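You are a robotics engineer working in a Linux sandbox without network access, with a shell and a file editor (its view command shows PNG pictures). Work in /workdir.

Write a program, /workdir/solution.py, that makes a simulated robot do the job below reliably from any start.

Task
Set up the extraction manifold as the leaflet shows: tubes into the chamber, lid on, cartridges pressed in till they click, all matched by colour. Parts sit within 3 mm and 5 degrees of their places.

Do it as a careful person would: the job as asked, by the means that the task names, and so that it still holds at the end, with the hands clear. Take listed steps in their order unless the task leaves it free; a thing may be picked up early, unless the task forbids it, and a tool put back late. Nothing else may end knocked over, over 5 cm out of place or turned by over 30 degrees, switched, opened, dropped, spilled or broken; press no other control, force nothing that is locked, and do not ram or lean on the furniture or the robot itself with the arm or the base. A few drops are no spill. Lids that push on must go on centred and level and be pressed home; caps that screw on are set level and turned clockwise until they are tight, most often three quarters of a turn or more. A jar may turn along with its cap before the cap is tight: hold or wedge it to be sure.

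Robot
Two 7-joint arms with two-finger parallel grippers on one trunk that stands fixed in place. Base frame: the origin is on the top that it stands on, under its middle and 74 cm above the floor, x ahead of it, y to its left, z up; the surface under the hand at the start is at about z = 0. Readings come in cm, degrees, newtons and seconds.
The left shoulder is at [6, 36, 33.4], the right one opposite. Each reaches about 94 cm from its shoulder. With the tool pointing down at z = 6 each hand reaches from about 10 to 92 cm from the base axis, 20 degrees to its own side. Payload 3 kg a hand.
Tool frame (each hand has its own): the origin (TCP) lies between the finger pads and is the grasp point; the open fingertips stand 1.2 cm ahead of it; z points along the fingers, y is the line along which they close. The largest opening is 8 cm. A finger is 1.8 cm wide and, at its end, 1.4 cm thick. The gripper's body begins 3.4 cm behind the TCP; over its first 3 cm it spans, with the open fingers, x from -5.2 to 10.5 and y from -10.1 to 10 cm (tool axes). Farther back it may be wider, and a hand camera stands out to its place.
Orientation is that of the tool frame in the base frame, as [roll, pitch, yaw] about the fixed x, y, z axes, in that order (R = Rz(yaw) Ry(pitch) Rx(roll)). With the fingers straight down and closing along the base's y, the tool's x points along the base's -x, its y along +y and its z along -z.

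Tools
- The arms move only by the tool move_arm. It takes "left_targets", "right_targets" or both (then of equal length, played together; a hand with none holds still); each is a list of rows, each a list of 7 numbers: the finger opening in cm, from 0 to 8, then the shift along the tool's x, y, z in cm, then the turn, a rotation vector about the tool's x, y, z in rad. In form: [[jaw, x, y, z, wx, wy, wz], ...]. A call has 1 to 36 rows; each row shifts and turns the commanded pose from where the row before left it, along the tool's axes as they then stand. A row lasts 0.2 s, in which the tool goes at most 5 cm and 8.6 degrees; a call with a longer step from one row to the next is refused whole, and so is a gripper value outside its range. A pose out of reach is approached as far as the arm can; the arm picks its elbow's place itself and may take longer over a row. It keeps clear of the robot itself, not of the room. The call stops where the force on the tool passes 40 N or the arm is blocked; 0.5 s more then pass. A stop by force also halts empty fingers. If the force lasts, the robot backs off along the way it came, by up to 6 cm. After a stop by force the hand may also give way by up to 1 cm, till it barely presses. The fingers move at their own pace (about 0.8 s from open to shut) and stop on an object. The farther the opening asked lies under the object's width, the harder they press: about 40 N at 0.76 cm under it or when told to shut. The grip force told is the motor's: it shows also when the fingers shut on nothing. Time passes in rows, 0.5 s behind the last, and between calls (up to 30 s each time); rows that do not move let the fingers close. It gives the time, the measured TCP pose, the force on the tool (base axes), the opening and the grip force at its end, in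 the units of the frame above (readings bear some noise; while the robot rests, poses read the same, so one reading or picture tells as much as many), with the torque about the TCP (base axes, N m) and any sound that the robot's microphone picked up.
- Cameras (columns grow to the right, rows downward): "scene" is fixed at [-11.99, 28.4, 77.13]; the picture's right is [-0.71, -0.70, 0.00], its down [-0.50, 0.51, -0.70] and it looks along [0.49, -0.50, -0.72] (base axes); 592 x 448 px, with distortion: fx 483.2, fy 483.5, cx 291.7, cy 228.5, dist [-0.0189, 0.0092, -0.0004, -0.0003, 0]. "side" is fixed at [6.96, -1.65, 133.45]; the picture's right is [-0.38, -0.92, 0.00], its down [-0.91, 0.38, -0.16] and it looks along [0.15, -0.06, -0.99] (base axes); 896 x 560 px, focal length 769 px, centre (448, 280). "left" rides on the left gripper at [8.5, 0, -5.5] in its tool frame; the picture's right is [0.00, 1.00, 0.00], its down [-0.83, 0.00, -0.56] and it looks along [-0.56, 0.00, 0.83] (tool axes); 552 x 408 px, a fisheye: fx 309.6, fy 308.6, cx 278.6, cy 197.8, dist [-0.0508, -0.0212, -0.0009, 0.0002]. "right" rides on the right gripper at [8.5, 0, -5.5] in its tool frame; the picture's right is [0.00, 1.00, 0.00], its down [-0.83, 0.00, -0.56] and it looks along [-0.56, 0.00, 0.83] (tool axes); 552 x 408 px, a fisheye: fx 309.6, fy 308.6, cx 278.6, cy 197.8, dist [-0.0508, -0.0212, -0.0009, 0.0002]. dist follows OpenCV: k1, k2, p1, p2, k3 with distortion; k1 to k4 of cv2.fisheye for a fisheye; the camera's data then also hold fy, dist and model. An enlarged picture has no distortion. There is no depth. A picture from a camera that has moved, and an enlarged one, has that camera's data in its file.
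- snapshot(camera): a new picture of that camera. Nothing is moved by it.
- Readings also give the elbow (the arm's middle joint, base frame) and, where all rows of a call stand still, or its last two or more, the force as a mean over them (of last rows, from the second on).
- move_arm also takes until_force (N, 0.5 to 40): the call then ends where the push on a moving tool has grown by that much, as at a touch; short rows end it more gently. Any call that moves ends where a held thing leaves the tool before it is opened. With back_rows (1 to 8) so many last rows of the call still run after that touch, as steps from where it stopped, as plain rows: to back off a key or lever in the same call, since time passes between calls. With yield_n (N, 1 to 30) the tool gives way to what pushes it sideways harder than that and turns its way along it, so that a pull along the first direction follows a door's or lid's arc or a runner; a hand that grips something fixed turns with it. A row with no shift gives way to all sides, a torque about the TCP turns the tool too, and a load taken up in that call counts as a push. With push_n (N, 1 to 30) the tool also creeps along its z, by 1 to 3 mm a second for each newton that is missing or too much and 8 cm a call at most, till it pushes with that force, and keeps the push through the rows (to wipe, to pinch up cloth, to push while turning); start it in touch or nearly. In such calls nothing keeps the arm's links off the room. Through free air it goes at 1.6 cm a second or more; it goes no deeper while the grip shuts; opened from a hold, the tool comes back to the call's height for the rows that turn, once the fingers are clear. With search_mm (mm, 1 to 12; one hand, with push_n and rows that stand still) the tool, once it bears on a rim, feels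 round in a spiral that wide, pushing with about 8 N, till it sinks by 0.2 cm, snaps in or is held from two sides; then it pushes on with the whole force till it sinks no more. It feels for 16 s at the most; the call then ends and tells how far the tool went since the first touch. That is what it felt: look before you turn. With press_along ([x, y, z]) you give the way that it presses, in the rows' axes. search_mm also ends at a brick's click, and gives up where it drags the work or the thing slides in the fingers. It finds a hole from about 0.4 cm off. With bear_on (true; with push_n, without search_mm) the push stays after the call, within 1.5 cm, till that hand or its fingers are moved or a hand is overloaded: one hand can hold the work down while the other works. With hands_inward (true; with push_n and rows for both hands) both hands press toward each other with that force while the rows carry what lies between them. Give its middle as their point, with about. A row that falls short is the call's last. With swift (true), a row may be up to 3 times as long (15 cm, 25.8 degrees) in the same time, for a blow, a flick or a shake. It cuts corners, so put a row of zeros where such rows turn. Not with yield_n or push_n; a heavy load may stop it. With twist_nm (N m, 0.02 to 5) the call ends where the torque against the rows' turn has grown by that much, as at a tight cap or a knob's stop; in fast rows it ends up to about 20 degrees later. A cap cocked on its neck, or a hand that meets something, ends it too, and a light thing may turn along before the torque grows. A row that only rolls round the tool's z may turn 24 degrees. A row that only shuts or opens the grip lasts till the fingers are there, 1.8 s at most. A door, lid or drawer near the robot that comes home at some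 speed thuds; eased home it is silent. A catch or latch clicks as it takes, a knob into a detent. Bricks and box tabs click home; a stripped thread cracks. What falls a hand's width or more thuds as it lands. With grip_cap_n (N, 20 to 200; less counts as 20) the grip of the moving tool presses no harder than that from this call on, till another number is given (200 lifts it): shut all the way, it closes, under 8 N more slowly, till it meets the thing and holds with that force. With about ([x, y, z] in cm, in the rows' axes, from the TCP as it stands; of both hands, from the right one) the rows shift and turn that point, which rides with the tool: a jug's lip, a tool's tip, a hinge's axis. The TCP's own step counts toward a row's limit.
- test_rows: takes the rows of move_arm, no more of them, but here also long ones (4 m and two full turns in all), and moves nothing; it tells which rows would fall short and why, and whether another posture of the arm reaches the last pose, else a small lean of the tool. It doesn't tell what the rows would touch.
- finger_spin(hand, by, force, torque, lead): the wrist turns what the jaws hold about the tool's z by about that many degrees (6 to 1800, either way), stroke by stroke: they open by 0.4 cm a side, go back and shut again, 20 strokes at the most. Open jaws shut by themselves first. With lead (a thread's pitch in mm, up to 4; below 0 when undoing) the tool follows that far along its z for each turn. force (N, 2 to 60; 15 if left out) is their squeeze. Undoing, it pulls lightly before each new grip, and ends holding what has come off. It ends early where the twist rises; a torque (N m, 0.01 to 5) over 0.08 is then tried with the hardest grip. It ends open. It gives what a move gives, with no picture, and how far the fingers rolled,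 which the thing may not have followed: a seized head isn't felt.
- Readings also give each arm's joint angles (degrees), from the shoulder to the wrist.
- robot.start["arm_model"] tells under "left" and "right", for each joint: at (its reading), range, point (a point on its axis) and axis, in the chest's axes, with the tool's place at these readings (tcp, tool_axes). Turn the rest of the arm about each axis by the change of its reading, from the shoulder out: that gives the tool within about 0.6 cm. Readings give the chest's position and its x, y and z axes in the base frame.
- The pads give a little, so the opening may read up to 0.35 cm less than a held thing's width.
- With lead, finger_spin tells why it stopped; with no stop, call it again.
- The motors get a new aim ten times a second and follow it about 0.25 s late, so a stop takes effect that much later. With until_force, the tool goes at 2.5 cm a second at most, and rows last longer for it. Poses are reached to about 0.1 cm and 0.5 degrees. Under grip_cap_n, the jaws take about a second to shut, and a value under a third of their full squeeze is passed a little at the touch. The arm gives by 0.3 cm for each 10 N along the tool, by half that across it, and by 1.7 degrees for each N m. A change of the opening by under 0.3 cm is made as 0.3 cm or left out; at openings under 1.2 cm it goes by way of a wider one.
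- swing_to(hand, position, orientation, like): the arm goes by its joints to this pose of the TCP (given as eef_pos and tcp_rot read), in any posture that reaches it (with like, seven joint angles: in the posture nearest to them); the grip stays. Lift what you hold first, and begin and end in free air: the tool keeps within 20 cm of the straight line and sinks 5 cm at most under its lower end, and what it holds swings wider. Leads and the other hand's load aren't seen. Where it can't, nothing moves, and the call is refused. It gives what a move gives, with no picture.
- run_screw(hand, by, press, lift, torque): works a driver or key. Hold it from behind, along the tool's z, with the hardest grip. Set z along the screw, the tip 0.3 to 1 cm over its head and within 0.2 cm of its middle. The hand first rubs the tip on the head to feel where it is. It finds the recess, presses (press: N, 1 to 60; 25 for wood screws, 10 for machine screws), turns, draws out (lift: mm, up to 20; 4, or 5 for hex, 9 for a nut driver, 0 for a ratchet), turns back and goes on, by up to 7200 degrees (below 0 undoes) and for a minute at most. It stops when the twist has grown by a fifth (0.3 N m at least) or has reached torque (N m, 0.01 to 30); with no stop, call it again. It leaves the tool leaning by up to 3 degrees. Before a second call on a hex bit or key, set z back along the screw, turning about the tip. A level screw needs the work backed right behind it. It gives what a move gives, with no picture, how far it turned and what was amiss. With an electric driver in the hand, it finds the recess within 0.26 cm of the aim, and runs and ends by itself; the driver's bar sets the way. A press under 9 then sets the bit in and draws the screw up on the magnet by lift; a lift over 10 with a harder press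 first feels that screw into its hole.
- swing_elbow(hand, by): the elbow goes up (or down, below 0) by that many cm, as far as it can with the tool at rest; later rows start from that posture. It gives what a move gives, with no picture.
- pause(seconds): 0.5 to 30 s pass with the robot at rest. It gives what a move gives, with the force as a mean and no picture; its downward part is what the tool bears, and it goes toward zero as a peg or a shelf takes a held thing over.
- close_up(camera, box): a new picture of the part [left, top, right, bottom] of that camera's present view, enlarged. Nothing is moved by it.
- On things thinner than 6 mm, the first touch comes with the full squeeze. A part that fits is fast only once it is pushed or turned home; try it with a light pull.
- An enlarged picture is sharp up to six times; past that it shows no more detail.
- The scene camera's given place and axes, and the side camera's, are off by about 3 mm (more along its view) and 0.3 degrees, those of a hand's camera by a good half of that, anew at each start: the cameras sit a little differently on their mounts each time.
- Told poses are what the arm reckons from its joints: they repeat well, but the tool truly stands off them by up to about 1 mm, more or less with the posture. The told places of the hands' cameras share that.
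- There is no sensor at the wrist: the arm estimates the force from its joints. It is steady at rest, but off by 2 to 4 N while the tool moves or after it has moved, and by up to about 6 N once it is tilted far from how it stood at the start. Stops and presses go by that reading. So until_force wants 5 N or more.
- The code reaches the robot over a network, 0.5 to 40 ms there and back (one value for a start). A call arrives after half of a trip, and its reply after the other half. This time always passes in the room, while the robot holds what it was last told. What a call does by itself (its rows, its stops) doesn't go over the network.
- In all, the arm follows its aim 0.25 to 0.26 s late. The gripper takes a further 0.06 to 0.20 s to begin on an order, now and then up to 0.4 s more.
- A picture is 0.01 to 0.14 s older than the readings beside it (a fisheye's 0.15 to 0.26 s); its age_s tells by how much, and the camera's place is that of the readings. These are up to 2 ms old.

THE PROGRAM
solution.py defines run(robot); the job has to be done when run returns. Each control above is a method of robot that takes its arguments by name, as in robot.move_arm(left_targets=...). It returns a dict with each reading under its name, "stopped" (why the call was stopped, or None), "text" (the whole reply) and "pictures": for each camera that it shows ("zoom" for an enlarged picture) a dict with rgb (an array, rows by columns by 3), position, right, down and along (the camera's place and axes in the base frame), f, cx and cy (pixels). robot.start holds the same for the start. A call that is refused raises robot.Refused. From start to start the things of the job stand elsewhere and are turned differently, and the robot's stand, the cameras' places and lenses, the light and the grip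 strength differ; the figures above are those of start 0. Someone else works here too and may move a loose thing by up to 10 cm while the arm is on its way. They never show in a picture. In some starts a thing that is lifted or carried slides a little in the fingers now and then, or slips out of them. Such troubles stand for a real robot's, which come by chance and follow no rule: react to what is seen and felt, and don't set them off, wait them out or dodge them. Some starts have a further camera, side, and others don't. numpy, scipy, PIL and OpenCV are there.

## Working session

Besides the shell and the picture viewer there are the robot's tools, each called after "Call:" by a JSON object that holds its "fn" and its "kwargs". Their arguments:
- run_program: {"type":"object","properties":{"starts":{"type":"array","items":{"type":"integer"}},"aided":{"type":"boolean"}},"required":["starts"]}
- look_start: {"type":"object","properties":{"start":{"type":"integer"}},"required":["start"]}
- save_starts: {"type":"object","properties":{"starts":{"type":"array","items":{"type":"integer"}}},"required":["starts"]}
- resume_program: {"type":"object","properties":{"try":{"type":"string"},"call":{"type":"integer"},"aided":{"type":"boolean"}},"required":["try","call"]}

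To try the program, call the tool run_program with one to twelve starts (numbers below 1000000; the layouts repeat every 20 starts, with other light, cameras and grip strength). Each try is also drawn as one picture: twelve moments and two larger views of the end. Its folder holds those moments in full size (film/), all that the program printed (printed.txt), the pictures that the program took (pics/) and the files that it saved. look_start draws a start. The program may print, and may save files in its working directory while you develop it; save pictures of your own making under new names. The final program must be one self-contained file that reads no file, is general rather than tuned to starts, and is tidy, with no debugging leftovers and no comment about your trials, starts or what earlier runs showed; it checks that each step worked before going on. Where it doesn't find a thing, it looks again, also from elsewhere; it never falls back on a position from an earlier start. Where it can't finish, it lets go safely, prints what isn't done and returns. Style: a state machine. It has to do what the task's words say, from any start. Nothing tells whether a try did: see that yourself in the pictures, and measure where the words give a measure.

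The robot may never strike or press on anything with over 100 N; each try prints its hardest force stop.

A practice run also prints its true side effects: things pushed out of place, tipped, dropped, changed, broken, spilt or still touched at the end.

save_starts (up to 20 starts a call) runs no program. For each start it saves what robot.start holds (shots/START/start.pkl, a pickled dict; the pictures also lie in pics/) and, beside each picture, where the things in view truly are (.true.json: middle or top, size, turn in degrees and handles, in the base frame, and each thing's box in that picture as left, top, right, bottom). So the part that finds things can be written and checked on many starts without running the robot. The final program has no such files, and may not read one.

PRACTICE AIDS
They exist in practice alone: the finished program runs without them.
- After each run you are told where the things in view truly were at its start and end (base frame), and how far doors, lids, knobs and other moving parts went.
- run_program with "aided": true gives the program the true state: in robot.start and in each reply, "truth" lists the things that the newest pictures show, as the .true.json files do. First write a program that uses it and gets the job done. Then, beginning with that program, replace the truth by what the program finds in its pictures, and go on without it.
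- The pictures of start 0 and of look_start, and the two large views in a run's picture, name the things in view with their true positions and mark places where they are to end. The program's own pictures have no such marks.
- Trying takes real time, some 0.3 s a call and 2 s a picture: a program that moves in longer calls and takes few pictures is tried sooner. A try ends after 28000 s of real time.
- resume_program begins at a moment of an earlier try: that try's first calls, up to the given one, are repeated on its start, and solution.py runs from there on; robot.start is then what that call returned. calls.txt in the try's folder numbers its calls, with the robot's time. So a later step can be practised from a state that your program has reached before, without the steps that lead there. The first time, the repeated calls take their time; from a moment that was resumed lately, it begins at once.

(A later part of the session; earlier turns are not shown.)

View /tmp/a.png

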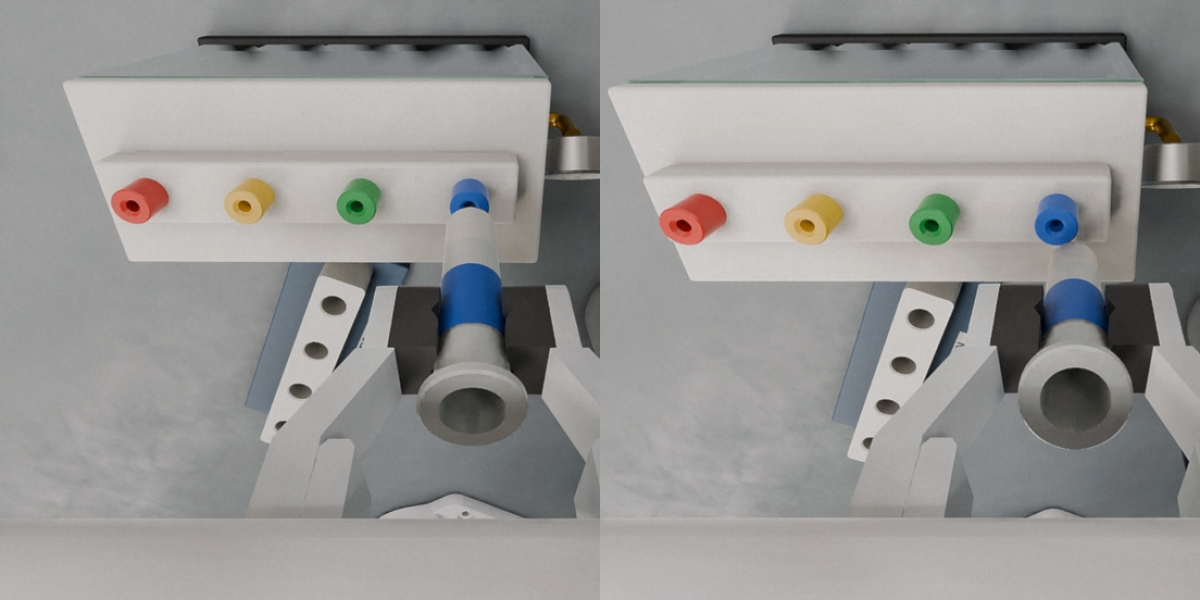

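```bash
cd /workdir && wc -l src/*.py dev/hooks.py && cat src/a_geometry.py src/b_arm.py src/c_solids.py
```

```text
   99 src/a_geometry.py
   82 src/b_arm.py
  100 src/c_solids.py
  189 src/d_pictures.py
  214 src/e_things.py
  142 src/f_search.py
  194 src/g_hands.py
  120 src/h_bench.py
  236 src/i_plans.py
   96 src/j_pilot.py
  313 src/k_job.py
   97 dev/hooks.py
 1882 total
"""Sets up the extraction manifold: tubes into the chamber, lid on, cartridges clicked in.

Everything is found with the two hand cameras, by fitting the outlines of the parts to the
pictures. Lengths are in cm, angles in degrees, poses are 4 x 4 matrices.
"""
import collections
import contextlib
import enum
import functools
import itertools

import cv2
import numpy as np
from scipy.ndimage import gaussian_filter1d
from scipy.spatial.transform import Rotation

# --------------------------------------------------------------------------- geometry

UP = np.array([0.0, 0.0, 1.0])


def turn(axis, angle):
    """Rotation about one axis; an array of angles gives an array of poses."""
    a = np.radians(np.asarray(angle, float))
    i, j, k = {'x': (0, 1, 2), 'y': (1, 2, 0), 'z': (2, 0, 1)}[axis]
    pose = np.zeros(a.shape + (4, 4))
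    pose[..., i, i] = pose[..., 3, 3] = 1
    pose[..., j, j] = pose[..., k, k] = np.cos(a)
    pose[..., k, j] = np.sin(a)
    pose[..., j, k] = -np.sin(a)
    return pose


def shift(x, y, z):
    pose = np.eye(4)
    pose[:3, 3] = x, y, z
    return pose


def inv(pose):
    return np.linalg.inv(pose)


def apply(pose, points):
    return np.asarray(points, float) @ pose[:3, :3].T + pose[:3, 3]


def unit(v):
    return v / (np.linalg.norm(v, axis=-1, keepdims=True) + 1e-12)


def twist(step):
    """The pose made of a shift and a rotation vector."""
    pose = shift(*step[:3])
    pose[:3, :3] = Rotation.from_rotvec(step[3:]).as_matrix()
    return pose


def step_between(a, b):
    """Shift and rotation vector that lead from a to b, in the axes of a."""
    d = inv(a) @ b
    return np.r_[d[:3, 3], Rotation.from_matrix(d[:3, :3]).as_rotvec()]


def gap(a, b):
    """Distance and angle between two poses."""
    step = step_between(a, b)
    return np.linalg.norm(step[:3]), np.degrees(np.linalg.norm(step[3:]))


def blend(a, b, t):
    return a @ twist(step_between(a, b) * t)


def flat(x, y, z, yaw):
    return shift(x, y, z) @ turn('z', yaw)


def yaw_of(pose):
    return np.degrees(np.arctan2(pose[1, 0], pose[0, 0]))


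def pointing_down(point, yaw=0.0, lean=0.0):
    """A tool pose; at yaw 0 its camera is toward -x, and a lean lowers the camera's side."""
    return flat(*point, yaw) @ turn('y', 180 - lean)


def raised(pose, height):
    return shift(0, 0, height) @ pose


def drawn_back(pose, distance):
    return pose @ shift(0, 0, -distance)


def tilt_between(a, b):
    """The angle between the z axes of two poses."""
    return np.degrees(np.arccos(np.clip(a[:3, 2] @ b[:3, 2], -1, 1)))


# --------------------------------------------------------------------------- the arms

UPPER_ARM = np.array([8.25, 0.0, 31.6])
FOREARM = np.array([-8.25, 0.0, 38.4])
WRIST_TO_TOOL = np.array([-8.8, 0.0, 20.7])
RESTING = np.array([-25.0, -30.0, 0.0, 105.0, 0.0, 95.0, 0.0])


class Kinematics:
    """Forward and inverse kinematics of one arm."""

    def __init__(self, start, hand):
        model = start['arm_model'][hand]
        self.side = 1 if hand == 'left' else -1
        self.signs = np.where(np.arange(7) % 2, 1, -self.side)
        self.shoulder = np.add(start['chest position'], model['point'][0])
        self.low, self.high = np.array(model['range']).T

    @staticmethod
    def upper_arm(q):
        return turn('z', q[..., 0]) @ turn('y', q[..., 1]) @ turn('z', q[..., 2])

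    def chain(self, joints):
        """The tool's pose, the elbow and the wrist."""
        q = np.asarray(joints) * self.signs
        upper = self.upper_arm(q)
        fore = upper @ turn('y', q[..., 3])
        hand = fore @ turn('z', q[..., 4]) @ turn('y', q[..., 5])
        elbow = self.shoulder + upper[..., :3, :3] @ UPPER_ARM
        wrist = elbow + fore[..., :3, :3] @ FOREARM
        pose = hand @ turn('z', q[..., 6])
        pose[..., :3, 3] = wrist + hand[..., :3, :3] @ WRIST_TO_TOOL
        return pose, elbow, wrist

    def postures(self, pose):
        """All sets of joint angles for a pose, sampled along the last joint."""
        q7 = np.arange(self.low[6], self.high[6], 1.0) * self.signs[6]
        hand = (pose @ turn('z', -q7))[:, :3, :3]
        reach = pose[:3, 3] - hand @ WRIST_TO_TOOL - self.shoulder
        a, b = np.linalg.norm(UPPER_ARM), np.linalg.norm(FOREARM)
        bend = ((reach ** 2).sum(1) - a * a - b * b) / (2 * a * b)
        straight = np.arctan2(*UPPER_ARM[::2]) - np.arctan2(*FOREARM[::2])
        q4 = np.degrees(straight + np.arccos(np.clip(bend, -1, 1)))
        in_fore = turn('y', -q4)[:, :3, :3] @ UPPER_ARM + FOREARM
        in_hand = np.einsum('nji,nj->ni', hand, reach)
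        sine = -in_hand[:, 1] / in_fore[:, 0]
        ok = (np.abs(bend) < 1) & (np.abs(sine) < 1)
        hand, q4, q7, in_fore, in_hand = hand[ok], q4[ok], q7[ok], in_fore[ok], in_hand[ok]
        roll = np.degrees(np.arcsin(sine[ok]))
        found = []
        for q5 in (roll, (360 - roll) % 360 - 180):
            q6 = np.degrees(np.arctan2(in_fore[:, 0] * np.cos(np.radians(q5)), in_fore[:, 2])
                            - np.arctan2(in_hand[:, 0], in_hand[:, 2]))
            q6 = (q6 + 107) % 360 - 107
            upper = hand @ (turn('y', -q6) @ turn('z', -q5) @ turn('y', -q4))[:, :3, :3]
            for s in (1, -1):
                q1 = np.degrees(np.arctan2(s * upper[:, 1, 2], s * upper[:, 0, 2]))
                q2 = s * np.degrees(np.arccos(np.clip(upper[:, 2, 2], -1, 1)))
                q3 = np.degrees(np.arctan2(s * upper[:, 2, 1], -s * upper[:, 2, 0]))
                found.append(np.stack([q1, q2, q3, q4, q5, q6, q7], 1) * self.signs)
        found = np.vstack(found)
        return found[((found > self.low) & (found < self.high)).all(1)]

    def strain(self, q):
        """How awkward a posture is: twisted, near a joint's end or nearly stretched out."""
        room = np.minimum(q - self.low, self.high - q)
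        room[..., 3] = np.minimum(room[..., 3], (q[..., 3] - 30) / 1.5)
        tight = (np.maximum(0, 1 - room / 18) ** 2).sum(-1)
        elbow = self.shoulder + self.upper_arm(q * self.signs)[..., :3, :3] @ UPPER_ARM
        barred = (room.min(-1) < 3) | (np.abs(q[..., 4]) > 110) | (self.side * elbow[..., 1] < 5)
        return (q[..., 2] / 45) ** 2 + (q[..., 4] / 110) ** 2 + 4 * tight + 100 * barred

    def solve(self, pose, near=None):
        """The easiest posture for a pose and its strain, which grows across the trunk too."""
        q = self.postures(pose)
        strain = self.strain(q) + (max(0.0, -self.side * pose[1, 3] - 8) / 20) ** 2
        q, strain = q[strain < 6], strain[strain < 6]
        if not len(q):
            return None, np.inf
        best = np.argmin(strain if near is None else strain + (((q - near) / 200) ** 2).sum(1))
        return q[best], strain[best]


# --------------------------------------------------------------------------- solids

class Solid:
    """A box, or with a radius a cylinder along its z."""

    def __init__(self, pose, half, radius=0.0):
        self.pose, self.back, self.half, self.radius = pose, inv(pose), np.array(half), radius
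        self.extent = self.half + [radius, radius, 0]
        span = np.abs(pose[:3, :3]) @ self.extent
        self.low, self.high = pose[:3, 3] - span, pose[:3, 3] + span

    def moved(self, pose):
        return Solid(pose @ self.pose, self.half, self.radius)

    def own_distance(self, local):
        q = np.abs(local) - self.half
        across = (np.hypot(np.maximum(q[..., 0], 0), np.maximum(q[..., 1], 0))
                  + np.minimum(np.maximum(q[..., 0], q[..., 1]), 0) - self.radius)
        return (np.hypot(np.maximum(across, 0), np.maximum(q[..., 2], 0))
                + np.minimum(np.maximum(across, q[..., 2]), 0))

    def distance(self, points):
        return self.own_distance(apply(self.back, points))

    def hides(self, eye, points, margin=0.0):
        """Which of the points lie behind this solid, seen from the eye."""
        origin = apply(self.back, eye)
        ray = apply(self.back, points) - origin + 1e-9
        ends = (np.array([-1, 1])[:, None, None] * (self.extent + margin) - origin) / ray
        enter, leave = np.maximum(ends.min(0).max(1), 0), np.minimum(ends.max(0).min(1), 1)
        hit = enter < leave
        if self.radius and hit.any():
            nearest = -(ray[:, :2] @ origin[:2]) / (ray[:, :2] ** 2).sum(1)
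            spot = origin[:2] + np.clip(nearest, enter, leave)[:, None] * ray[:, :2]
            hit &= np.hypot(*spot.T) < self.radius + margin
        return hit

    def skin(self, spacing):
        """Points all over the surface."""
        axes = [np.linspace(-e, e, int(np.ceil(2 * e / spacing)) + 1) for e in self.extent]
        grid = np.stack(np.meshgrid(*axes), -1).reshape(-1, 3)
        grid = grid[np.isclose(np.abs(grid), self.extent).any(1)]
        if self.radius:
            grid[:, :2] /= np.maximum(1, np.hypot(*grid[:, :2].T) / self.radius)[:, None]
        return apply(self.pose, grid)


def box(x, y, z):
    """A box by its spans along the three axes."""
    spans = np.array([x, y, z], float)
    return Solid(shift(*spans.mean(1)), np.ptp(spans, axis=1) / 2)


def cylinder(radius, low, high, x=0.0, y=0.0):
    return Solid(shift(x, y, (low + high) / 2), (0, 0, (high - low) / 2), radius)


def placed(solids, pose):
    return [solid.moved(pose) for solid in solids]


def near(solids, points, margin):
    """The solids that may come within the margin of the points."""
    low, high = points.min(0) - margin, points.max(0) + margin
    return [solid for solid in solids if (solid.low < high).all() and (solid.high > low).all()]


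def clearance(points, solids, enough=3.0):
    """The least distance from the points to the solids, as far as it is under 'enough'."""
    points = np.atleast_2d(points)
    return min([enough] + [solid.distance(points).min() for solid in near(solids, points, enough)])


def finger_solids(opening):
    solids = []
    for side in (1, -1):
        finger = shift(0, side * opening / 2, 0) @ turn('z', 90 - 90 * side)
        slope = shift(0, 1.42, -0.3) @ turn('x', 30)
        solids += placed([box((-0.9, 0.9), (0, 1.42), (-0.55, 1.2)),
                          box((-1.0, 1.0), (-0.8, 0), (-3.4, 0)).moved(slope)], finger)
    return solids


PALM = [box((-2.5, 2.5), (-10.1, 10.1), (-11.5, -3.4)),
        box((-5.3, -2.4), (-1.8, 1.8), (-8.6, -4.2)),
        box((2.4, 10.7), (-1.8, 1.8), (-9.6, -4.1)),
        cylinder(4.8, -24, -11.5),
        box((-3, 3), (0, 9.2), (-15.5, -11.5))]
PALM_SKIN = np.vstack([solid.skin(1.3 if solid.pose[2, 3] > -10 else 2.5) for solid in PALM])


@functools.cache
def finger_skin(opening):
    return np.vstack([solid.skin(0.45) for solid in finger_solids(opening)])


def hand_skin(opening):
    return np.vstack([PALM_SKIN, finger_skin(round(opening, 1))])
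```

```bash
cd /workdir && cat src/d_pictures.py src/e_things.py
```

```text
# --------------------------------------------------------------------------- pictures

COLOURS = ('blue', 'green', 'yellow', 'red')
TINTS = {'blue': (-0.3, -0.7, 1.0), 'green': (-0.7, 1.0, -0.3), 'yellow': (0.5, 0.5, -1.0),
         'red': (1.0, -0.7, -0.3), 'mint': (-2.0, 2.0, 0.0), 'light': (0.5, 0.5, 0.5),
         'dark': (-0.5, -0.5, -0.5), 'slate': (-1.2, -0.4, 0.8), 'any': (0.6, 0.6, 0.6)}
HUES = {'blue': (206, 240), 'green': (108, 155), 'yellow': (30, 58), 'red': (350, 378)}
FAINTEST = {'blue': 40, 'green': 22, 'yellow': 34, 'red': 38}


def edges(points, tangents, outward, tint):
    """Points of an outline; the tint is stronger on their inner side, 'any' on either."""
    columns = np.broadcast_arrays(points, tangents, outward, np.array(TINTS[tint]))
    return np.c_[np.hstack(columns), np.full(len(points), tint == 'any')]


def line(a, b, outward, tint, count=8):
    along_it = ((np.arange(count) + 0.5) / count)[:, None]
    return edges(a + along_it * np.subtract(b, a), np.subtract(b, a), outward, tint)


def arc(centre, radius, tint, outward=(1, 0), middle=0.0, half=np.pi, count=24):
    """Part of a level circle; outward is given as (away from the centre, up)."""
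    count = int(round(count * half / np.pi))
    angles = middle + half * (2 * np.arange(count) + 1 - count) / max(count, 1)
    spokes = np.stack([np.cos(angles), np.sin(angles), 0 * angles], 1)
    return edges(centre + radius * spokes, np.cross(UP, spokes),
                 outward[0] * spokes + outward[1] * UP, tint)


def frame(x, y, z, tint, outward=1, count=14):
    """A level rectangle by its half sizes."""
    corners = np.array([[x, y, z], [-x, y, z], [-x, -y, z], [x, -y, z]])
    return np.vstack([line(a, b, outward * (a + b) * [1, 1, 0], tint, count)
                      for a, b in zip(corners, np.roll(corners, 1, 0))])


class Barrel:
    """The lines that an upright cylinder shows to an eye."""

    def __init__(self, eye, radius, x=0.0):
        self.radius, self.foot = radius, np.array([x, 0.0, 0.0])
        self.facing = np.arctan2(eye[1], eye[0] - x)
        self.half = np.arccos(min(1.0, radius / (np.hypot(eye[0] - x, eye[1]) + 1e-9)))

    def sides(self, low, high, tint, count=6):
        spokes = [np.array([np.cos(a), np.sin(a), 0]) for a in
                  (self.facing - self.half, self.facing + self.half)]
        return np.vstack([line(self.foot + self.radius * s + low * UP,
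                               self.foot + self.radius * s + high * UP, s, tint,
                               count * (self.half > 0.3)) for s in spokes])

    def front(self, z, up, tint):
        return arc(self.foot + z * UP, self.radius, tint, (0, up), self.facing, 0.85 * self.half)

    def rear(self, z, up, tint):
        return arc(self.foot + z * UP, self.radius, tint, (0, up), self.facing + np.pi,
                   np.pi - 1.1 * self.half)


class Picture:
    """An enlarged, white-balanced picture with the camera's pose and what blocks its view."""

    def __init__(self, data, pose, gains, blockers=()):
        self.rgb = data['rgb'].astype(np.float32) * np.float32(gains)
        self.pose, self.back, self.eye = pose, inv(pose), pose[:3, 3]
        self.focal, self.centre = data['f'], np.array([data['cx'], data['cy']]) - 0.5
        self.blockers = list(blockers)
        self.patches = functools.cache(self.find_patches)

    def project(self, points):
        local = apply(self.back, points)
        return self.centre + self.focal * local[..., :2] / np.maximum(local[..., 2:], 1e-3)

    def rays(self, pixels):
        local = np.c_[(pixels - self.centre) / self.focal, np.ones(len(pixels))]
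        return unit(local @ self.pose[:3, :3].T)

    def on_level(self, pixels, height):
        rays = self.rays(pixels)
        return self.eye + rays * (height - self.eye[2]) / np.minimum(rays[:, 2:], -1e-3)

    def shows(self, points, solids=()):
        pixels = self.project(points)
        shown = ((pixels > 4) & (pixels < np.array(self.rgb.shape[1::-1]) - 5)).all(1)
        for solid in [*self.blockers, *solids]:
            if shown.any():
                shown[shown] = ~solid.hides(self.eye, points[shown], 0.04)
        return shown

    def colour_at(self, points):
        pixels = self.project(points).astype(np.float32)
        return cv2.remap(self.rgb, pixels[..., 0], pixels[..., 1], cv2.INTER_LINEAR,
                         borderMode=cv2.BORDER_REPLICATE)

    def find_patches(self, colour):
        """The middles of the patches of one colour."""
        hue, saturation, value = cv2.split(cv2.cvtColor(
            cv2.GaussianBlur(self.rgb, (0, 0), 1.0), cv2.COLOR_RGB2HSV))
        first, last = HUES[colour]
        chroma = saturation * value * ((hue - first) % 360 < last - first)
        found = []
        for least in FAINTEST[colour] * np.array([1, 1.6, 2.3]):
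            mask = (chroma > least).astype(np.uint8)
            _, _, stats, middles = cv2.connectedComponentsWithStats(mask)
            area = stats[1:, cv2.CC_STAT_AREA] / self.focal ** 2
            found.append(middles[1:][(area > 1e-4) & (area < 0.1)])
        return np.vstack(found)

    def trace(self, thing, pose, solids):
        """The visible points of a thing's outline, the direction across it, and its tints."""
        rows = thing.outline(apply(inv(pose), self.eye))
        points = apply(pose, rows[:, :3])
        across = unit(np.cross(points - self.eye, rows[:, 3:6] @ pose[:3, :3].T))
        across *= np.sign((across * (rows[:, 6:9] @ pose[:3, :3].T)).sum(1))[:, None]
        shown = self.shows(points, solids)
        return points[shown], across[shown], rows[shown, 9:12], rows[shown, 12] > 0

    def profiles(self, trace, offsets):
        points, across, tints, _ = trace
        colours = self.colour_at(points[:, None] + offsets[..., None] * across[:, None])
        return (colours * tints[:, None]).sum(-1)

    def match(self, trace, reach):
        """Offsets from an outline to the best edges, their strength, and cm to a pixel."""
        grain = np.linalg.norm(trace[0] - self.eye, axis=1) / self.focal
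        steps = np.linspace(-1, 1, 25)
        reach = np.maximum(reach, 5 * grain)
        fall = -4 * gaussian_filter1d(self.profiles(trace, reach[:, None] * steps), 1.6, order=1,
                                      mode='nearest')
        fall = np.where(trace[3][:, None], np.abs(fall), fall)
        peaks = (fall[:, 1:-1] >= fall[:, :-2]) & (fall[:, 1:-1] >= fall[:, 2:])
        best = 1 + np.argmax(peaks * fall[:, 1:-1] * (1 - 0.6 * steps[1:-1] ** 2), 1)
        before, peak, after = (fall[np.arange(len(best)), best + i] for i in (-1, 0, 1))
        between = np.clip((before - after) / np.minimum(before - 2 * peak + after, -1e-6), -1, 1)
        strength = np.clip((peak * peaks.any(1) - 4) / 14, 0, 1)
        return reach * (steps[best] + between / 24), strength, reach, grain


def contrast(thing, pose, pictures):
    """A quick measure of how well a thing at this pose agrees with the pictures' colours."""
    total = 0.0
    for picture in pictures:
        trace = picture.trace(thing, pose, ())
        if len(trace[0]):
            inner, outer = picture.profiles(trace, np.array([[-0.22, 0.22]])).T
            step = np.where(trace[3], 0.5 * np.abs(inner - outer), inner - outer)
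            total += (np.clip(step / 40, -1, 1) - 0.1).sum()
    return total


def fit(thing, guess, pictures, slack, solids=(), reach=0.5):
    """Lays a thing's outline on the edges in the pictures.

    The slack tells how far off the guess may be, along and about its own axes. Gives the
    pose, the share of the visible outline that lies on edges, and that number of points.
    """
    prior = np.diag(1 / np.r_[slack[:3], np.radians(slack[3:])] ** 2)
    views = []
    for picture in pictures:
        points = picture.trace(thing, guess, ())[0]
        if len(points):
            views.append((picture, [solid for solid in solids
                                    if solid.hides(picture.eye, points[::4], 1.0).any()]))
    pose, hits, count = guess, 0.0, 0
    for span in reach * np.array([1, 0.7, 0.4, 0.2, 0.1, 0.05]):
        found = []
        for picture, in_the_way in views:
            trace = picture.trace(thing, pose, in_the_way)
            if len(trace[0]):
                found.append(np.column_stack([*trace[:2], *picture.match(trace, span)]))
        if not found:
            return guess, 0.0, 0.0
        found = np.vstack(found)
        points, across = apply(inv(pose), found[:, :3]), found[:, 3:6] @ pose[:3, :3]
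        offset, strength, width, grain = found[:, 6:].T
        slope = np.c_[across, np.cross(points, across)]
        drift, step = step_between(guess, pose), np.zeros(6)
        for softness in (0.6, 0.4, 0.25, 0.25):
            miss = (offset - slope @ step) / (softness * width)
            weight = strength / (1 + miss ** 2) ** 2 / (0.3 * width + 0.01) ** 2
            step = np.linalg.solve(slope.T * weight @ slope + prior,
                                   slope.T * weight @ offset - prior @ drift)
        pose = pose @ twist(step)
        hits = (strength / (1 + ((offset - slope @ step) / (1.2 * grain + 0.02)) ** 4)).sum()
        count = len(offset)
    return pose, hits / count, hits


# --------------------------------------------------------------------------- the things

PLACES = {'red': -6.0, 'yellow': -2.0, 'green': 2.0, 'blue': 6.0}
RESTS, LOOSE = (0.5, 0.5, 0.06, 0.2, 0.2, 5), (0.7, 0.7, 0.7, 12, 12, 5)


class Pads:
    """The open finger pads as their own camera should see them."""

    def __init__(self, mount):
        rows = []
        for side in (1, -1):
            for a, b, outward in (((-0.88, 4.05, -0.52), (-0.88, 4.75, -0.52), (-1, 0, 0)),
                                  ((-0.88, 4.0, -0.48), (-0.88, 4.0, 0.05), (0, -1, 0)),
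                                  ((0.88, 4.1, 0.99), (0.88, 4.75, 0.99), (0, 0, 1)),
                                  ((0.88, 4.955, -0.4), (0.88, 4.955, 0.75), (0, 1, 0)),
                                  ((-0.8, 4.82, -0.52), (0.7, 4.82, -0.52), (0, 1, 0))):
                a, b, outward = np.array([a, b, outward]) * [1, side, 1]
                rows.append(line(apply(inv(mount), a), apply(inv(mount), b),
                                 outward @ mount[:3, :3], 'dark', 12))
        self.rows = np.vstack(rows)

    def outline(self, eye):
        return self.rows


class Thing:
    """Something on the bench: its pose once it is found, its outline and its solids."""
    MIDDLE, SHARE = (0, 0, 0), 0.35
    solids = ()
    opaque = True

    def __init__(self, name, colour=None):
        self.name, self.colour, self.pose = name, colour, None

    def body(self):
        return [] if self.pose is None else placed(self.solids, self.pose)

    def skin(self):
        return np.vstack([solid.skin(0.9) for solid in self.solids])

    def settle(self, pose):
        """A guess of its pose set onto its support, and how far that may be off."""
        return flat(*pose[:2, 3], 0, yaw_of(pose)), RESTS

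    def agrees(self, pose, share, hits, pictures):
        """Whether a fit is good enough to be believed."""
        return share > self.SHARE and hits > 25

    def mistakable(self, pose):
        """Other poses in which it looks much the same."""
        return []


class Board(Thing):
    """A slate-blue plate with something standing on it."""
    TOP, HALF = 0.8, (0, 0)

    def outline(self, eye):
        return frame(*self.HALF, self.TOP - 0.1, 'slate')


class Holder(Board):
    HALF = 9.5, 4
    solids = [box((-9.5, 9.5), (-4, 4), (0, Board.TOP)), box((-8.5, 8.5), (-1.7, 1.7), (0, 3.4))]


class Tray(Board):
    HALF, PEGS = (10, 7.2), [(x, 5.2) for x in (-6.6, -2.2, 2.2, 6.6)]
    solids = ([box((-10, 10), (-7.2, 7.2), (0, Board.TOP))]
              + [cylinder(0.75, 0, 1.9, *peg) for peg in PEGS])

    def outline(self, eye):
        return np.vstack([super().outline(eye)]
                         + [arc((*peg, 1.9), 0.25, 'dark', count=6) for peg in self.PEGS])

    def mistakable(self, pose):
        return [pose @ turn('z', 180)]


class Leaflet(Thing):
    """Its frame is at its lower front edge, with x into the stand."""
    LEAN, WIDTH = 30, 42

    def span(self, low, high):
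        """Covers wherever the sheet can reach, given the part of it that was seen."""
        sheet = box((-0.2, 12), (min(low, high - self.WIDTH) - 0.5,
                                 max(high, low + self.WIDTH) + 0.5), (-1, 31))
        self.solids = [sheet.moved(turn('y', self.LEAN))]


class Chamber(Thing):
    RACK, RIM = 4.62, 9.6
    opaque = False
    solids = [box((-9, 9), (3.5, 4), (0, RIM)), box((-9, 9), (-4, -3.5), (0, RIM)),
              box((8.5, 9), (-4, 4), (0, RIM)), box((-9, -8.5), (-4, 4), (0, RIM)),
              box((-9.4, 9.4), (-4.4, 4.4), (0, 1)), box((9, 13), (-2.4, 2.4), (3, 9))]

    def outline(self, eye):
        rows = [frame(9.02, 4.02, 9.55, 'mint'), frame(8.38, 3.38, 9.55, 'mint', -1)]
        for colour, x in PLACES.items():
            rows += [arc((x, 0, self.RACK), 1.475, colour),
                     arc((x, 0, self.RACK), 1.0, colour, (-1, 0), count=12)]
        return np.vstack(rows)


class Lid(Thing):
    """Its frame is under its lip. It is taken by its two middle ports."""
    PLATE, BAR, PORT = 1.4, 2.63, 3.57
    SEAT, SHARE = 9.0, 0.5
    WIDTH, OPEN_TO_TAKE, OPEN_TO_LEAVE, SPINS = 5.4, 6.6, 6.4, (0,)
    SNUG, SLID = (0.06, 0.25, 0.25, 4, 1, 3), (0.1, 0.5, 0.4, 12, 2, 6)
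    VANTAGE, POISE, FOOT, TOLERANCE, SKEW = 10.5, 1.6, (0, 0, 0), 0.07, 1.2
    ENTERED, SEATED, PUSH = 0.4, 0.22, 22
    solids = ([box((-9, 9), (-4, 4), (0, PLATE)), box((-8, 8), (-1.3, 1.3), (PLATE, BAR))]
              + [cylinder(0.7, 2.6, 3.6, x) for x in PLACES.values()])

    def settle(self, pose):
        for support in (0, Board.TOP, self.SEAT):
            if abs(pose[2, 3] - support) < 0.25 and tilt_between(pose, np.eye(4)) < 2:
                return flat(*pose[:2, 3], support, yaw_of(pose)), RESTS
        return pose, LOOSE

    def top_grips(self, lean):
        tips = 1.2 * np.cos(np.radians(lean)) + 0.9 * abs(np.sin(np.radians(lean)))
        return [pointing_down((0, 0, self.BAR + 0.14 + tips), yaw, lean) for yaw in (90, -90)]

    def centred(self, held):
        """Its pose in the tool's frame once the pads have shut on it."""
        return shift(0, -held[1, 3], 0) @ held

    def outline(self, eye):
        rows = [frame(9.05, 4.01, 1.23, 'any', count=6)]
        for colour, x in PLACES.items():
            port = Barrel(eye, 0.672, x)
            rows += [port.rear(self.PORT, 1, colour), port.front(self.BAR, -1, colour),
                     port.sides(self.BAR, self.PORT, colour, 3)]
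        return np.vstack(rows)


class Rod(Thing):
    """A tube or a cartridge. Its frame is at its mouth, with z out of it."""
    RADIUS, STORED = 0.8, 8.3
    WIDTH, OPEN_TO_TAKE, SPINS = 1.6, 3.2, range(0, 360, 15)
    SNUG, SLID = (0.08, 0.04, 0.25, 0.6, 3, 1), (0.4, 0.04, 0.3, 0.6, 10, 1)

    def settle(self, pose):
        return pose, (0.5, 0.5, 0.1, 2, 2, 1) if pose[2, 2] > 0.98 else (*LOOSE[:5], 1)

    def top_grips(self, lean):
        return [pointing_down((0, 0, -self.GRIP), 0, lean)]

    def centred(self, held):
        """Its pose in the tool's frame once the pads have shut on it."""
        x, _, z = held[:3, 2]
        return shift(held[0, 3], 0, held[2, 3]) @ turn('y', np.degrees(np.arctan2(x, z)))

    def mistakable(self, pose):
        middle = shift(*self.MIDDLE)
        return [] if pose[2, 2] > 0.7 else [pose @ middle @ turn('x', 180) @ inv(middle)]

    def agrees(self, pose, share, hits, pictures):
        band = apply(pose, self.MIDDLE)
        return super().agrees(pose, share, hits, pictures) and any(
            (np.linalg.norm(np.cross(band - p.eye, p.rays(p.patches(self.colour))), axis=1) < 1.1).any()
            for p in pictures)


class Tube(Rod):
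    LENGTH, BAND = 7.5, (-2.27, -0.73)
    MIDDLE, SEAT, SHARE = (0, 0, -1.5), 8.55, 0.42
    GRIP, OPEN_TO_LEAVE = 0.4, 2.2
    VANTAGE, POISE, FOOT, TOLERANCE, SKEW = 10.5, 4.6, (0, 0, -LENGTH), 0.12, 2.0
    ENTERED, SEATED, PUSH = 3.2, 0.4, 12
    solids = [cylinder(Rod.RADIUS, -LENGTH, 0)]

    def outline(self, eye):
        band, glass = Barrel(eye, 0.805), Barrel(eye, 0.76)
        low, high = self.BAND
        ball = (0.8 - self.LENGTH) * UP
        view = unit(eye - ball)
        side = unit(np.cross(UP, view))
        angles = np.linspace(-1.2, 1.2, 9)[:, None]
        spokes = np.cos(angles) * np.cross(side, view) + np.sin(angles) * side
        return np.vstack([band.sides(low, high, self.colour, 8),
                          band.front(low, -1, self.colour), band.front(high, 1, self.colour),
                          arc((0, 0, 0), 0.78, 'any', count=16), glass.sides(ball[2], low, 'any'),
                          edges(ball + 0.76 * spokes, np.cross(view, spokes), spokes, 'any')])


class Cartridge(Rod):
    LENGTH, BAND, BODY = 7.3, (-3.4, -1.45), -6.4
    MIDDLE, SEAT, SHARE = (0, 0, -2.4), 10.05, 0.52
    GRIP, OPEN_TO_LEAVE = 1.4, 2.8
    VANTAGE, POISE, FOOT, TOLERANCE, SKEW = 4.0, 1.35, (0, 0, -LENGTH), 0.07, 2.0
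    ENTERED = 0.59
    FLANGE = cylinder(1.05, -0.2, 0)
    solids = [FLANGE, cylinder(Rod.RADIUS, BODY, 0), cylinder(0.2, -LENGTH, BODY)]

    def outline(self, eye):
        band, body, flange, tip = (Barrel(eye, radius) for radius in (0.795, 0.795, 1.053, 0.19))
        low, high = self.BAND
        barrel = np.vstack([band.sides(low, high, self.colour, 8),
                            band.front(low, -1, self.colour), band.front(high, 1, self.colour),
                            body.sides(self.BODY, low, 'any'), body.front(self.BODY, -1, 'any')])
        nose = tip.sides(-self.LENGTH, self.BODY, 'any', 6)
        rows = [barrel[~self.FLANGE.hides(eye, barrel[:, :3], 0.05)],
                nose[~self.solids[1].hides(eye, nose[:, :3], 0.05)], flange.front(-0.05, 1, 'any')]
        if eye[2] > 0.3 * np.hypot(*eye[:2]):
            rows += [arc((0, 0, 0), 0.62, 'dark', count=16), flange.rear(-0.05, 1, 'any')]
        return np.vstack(rows)
```

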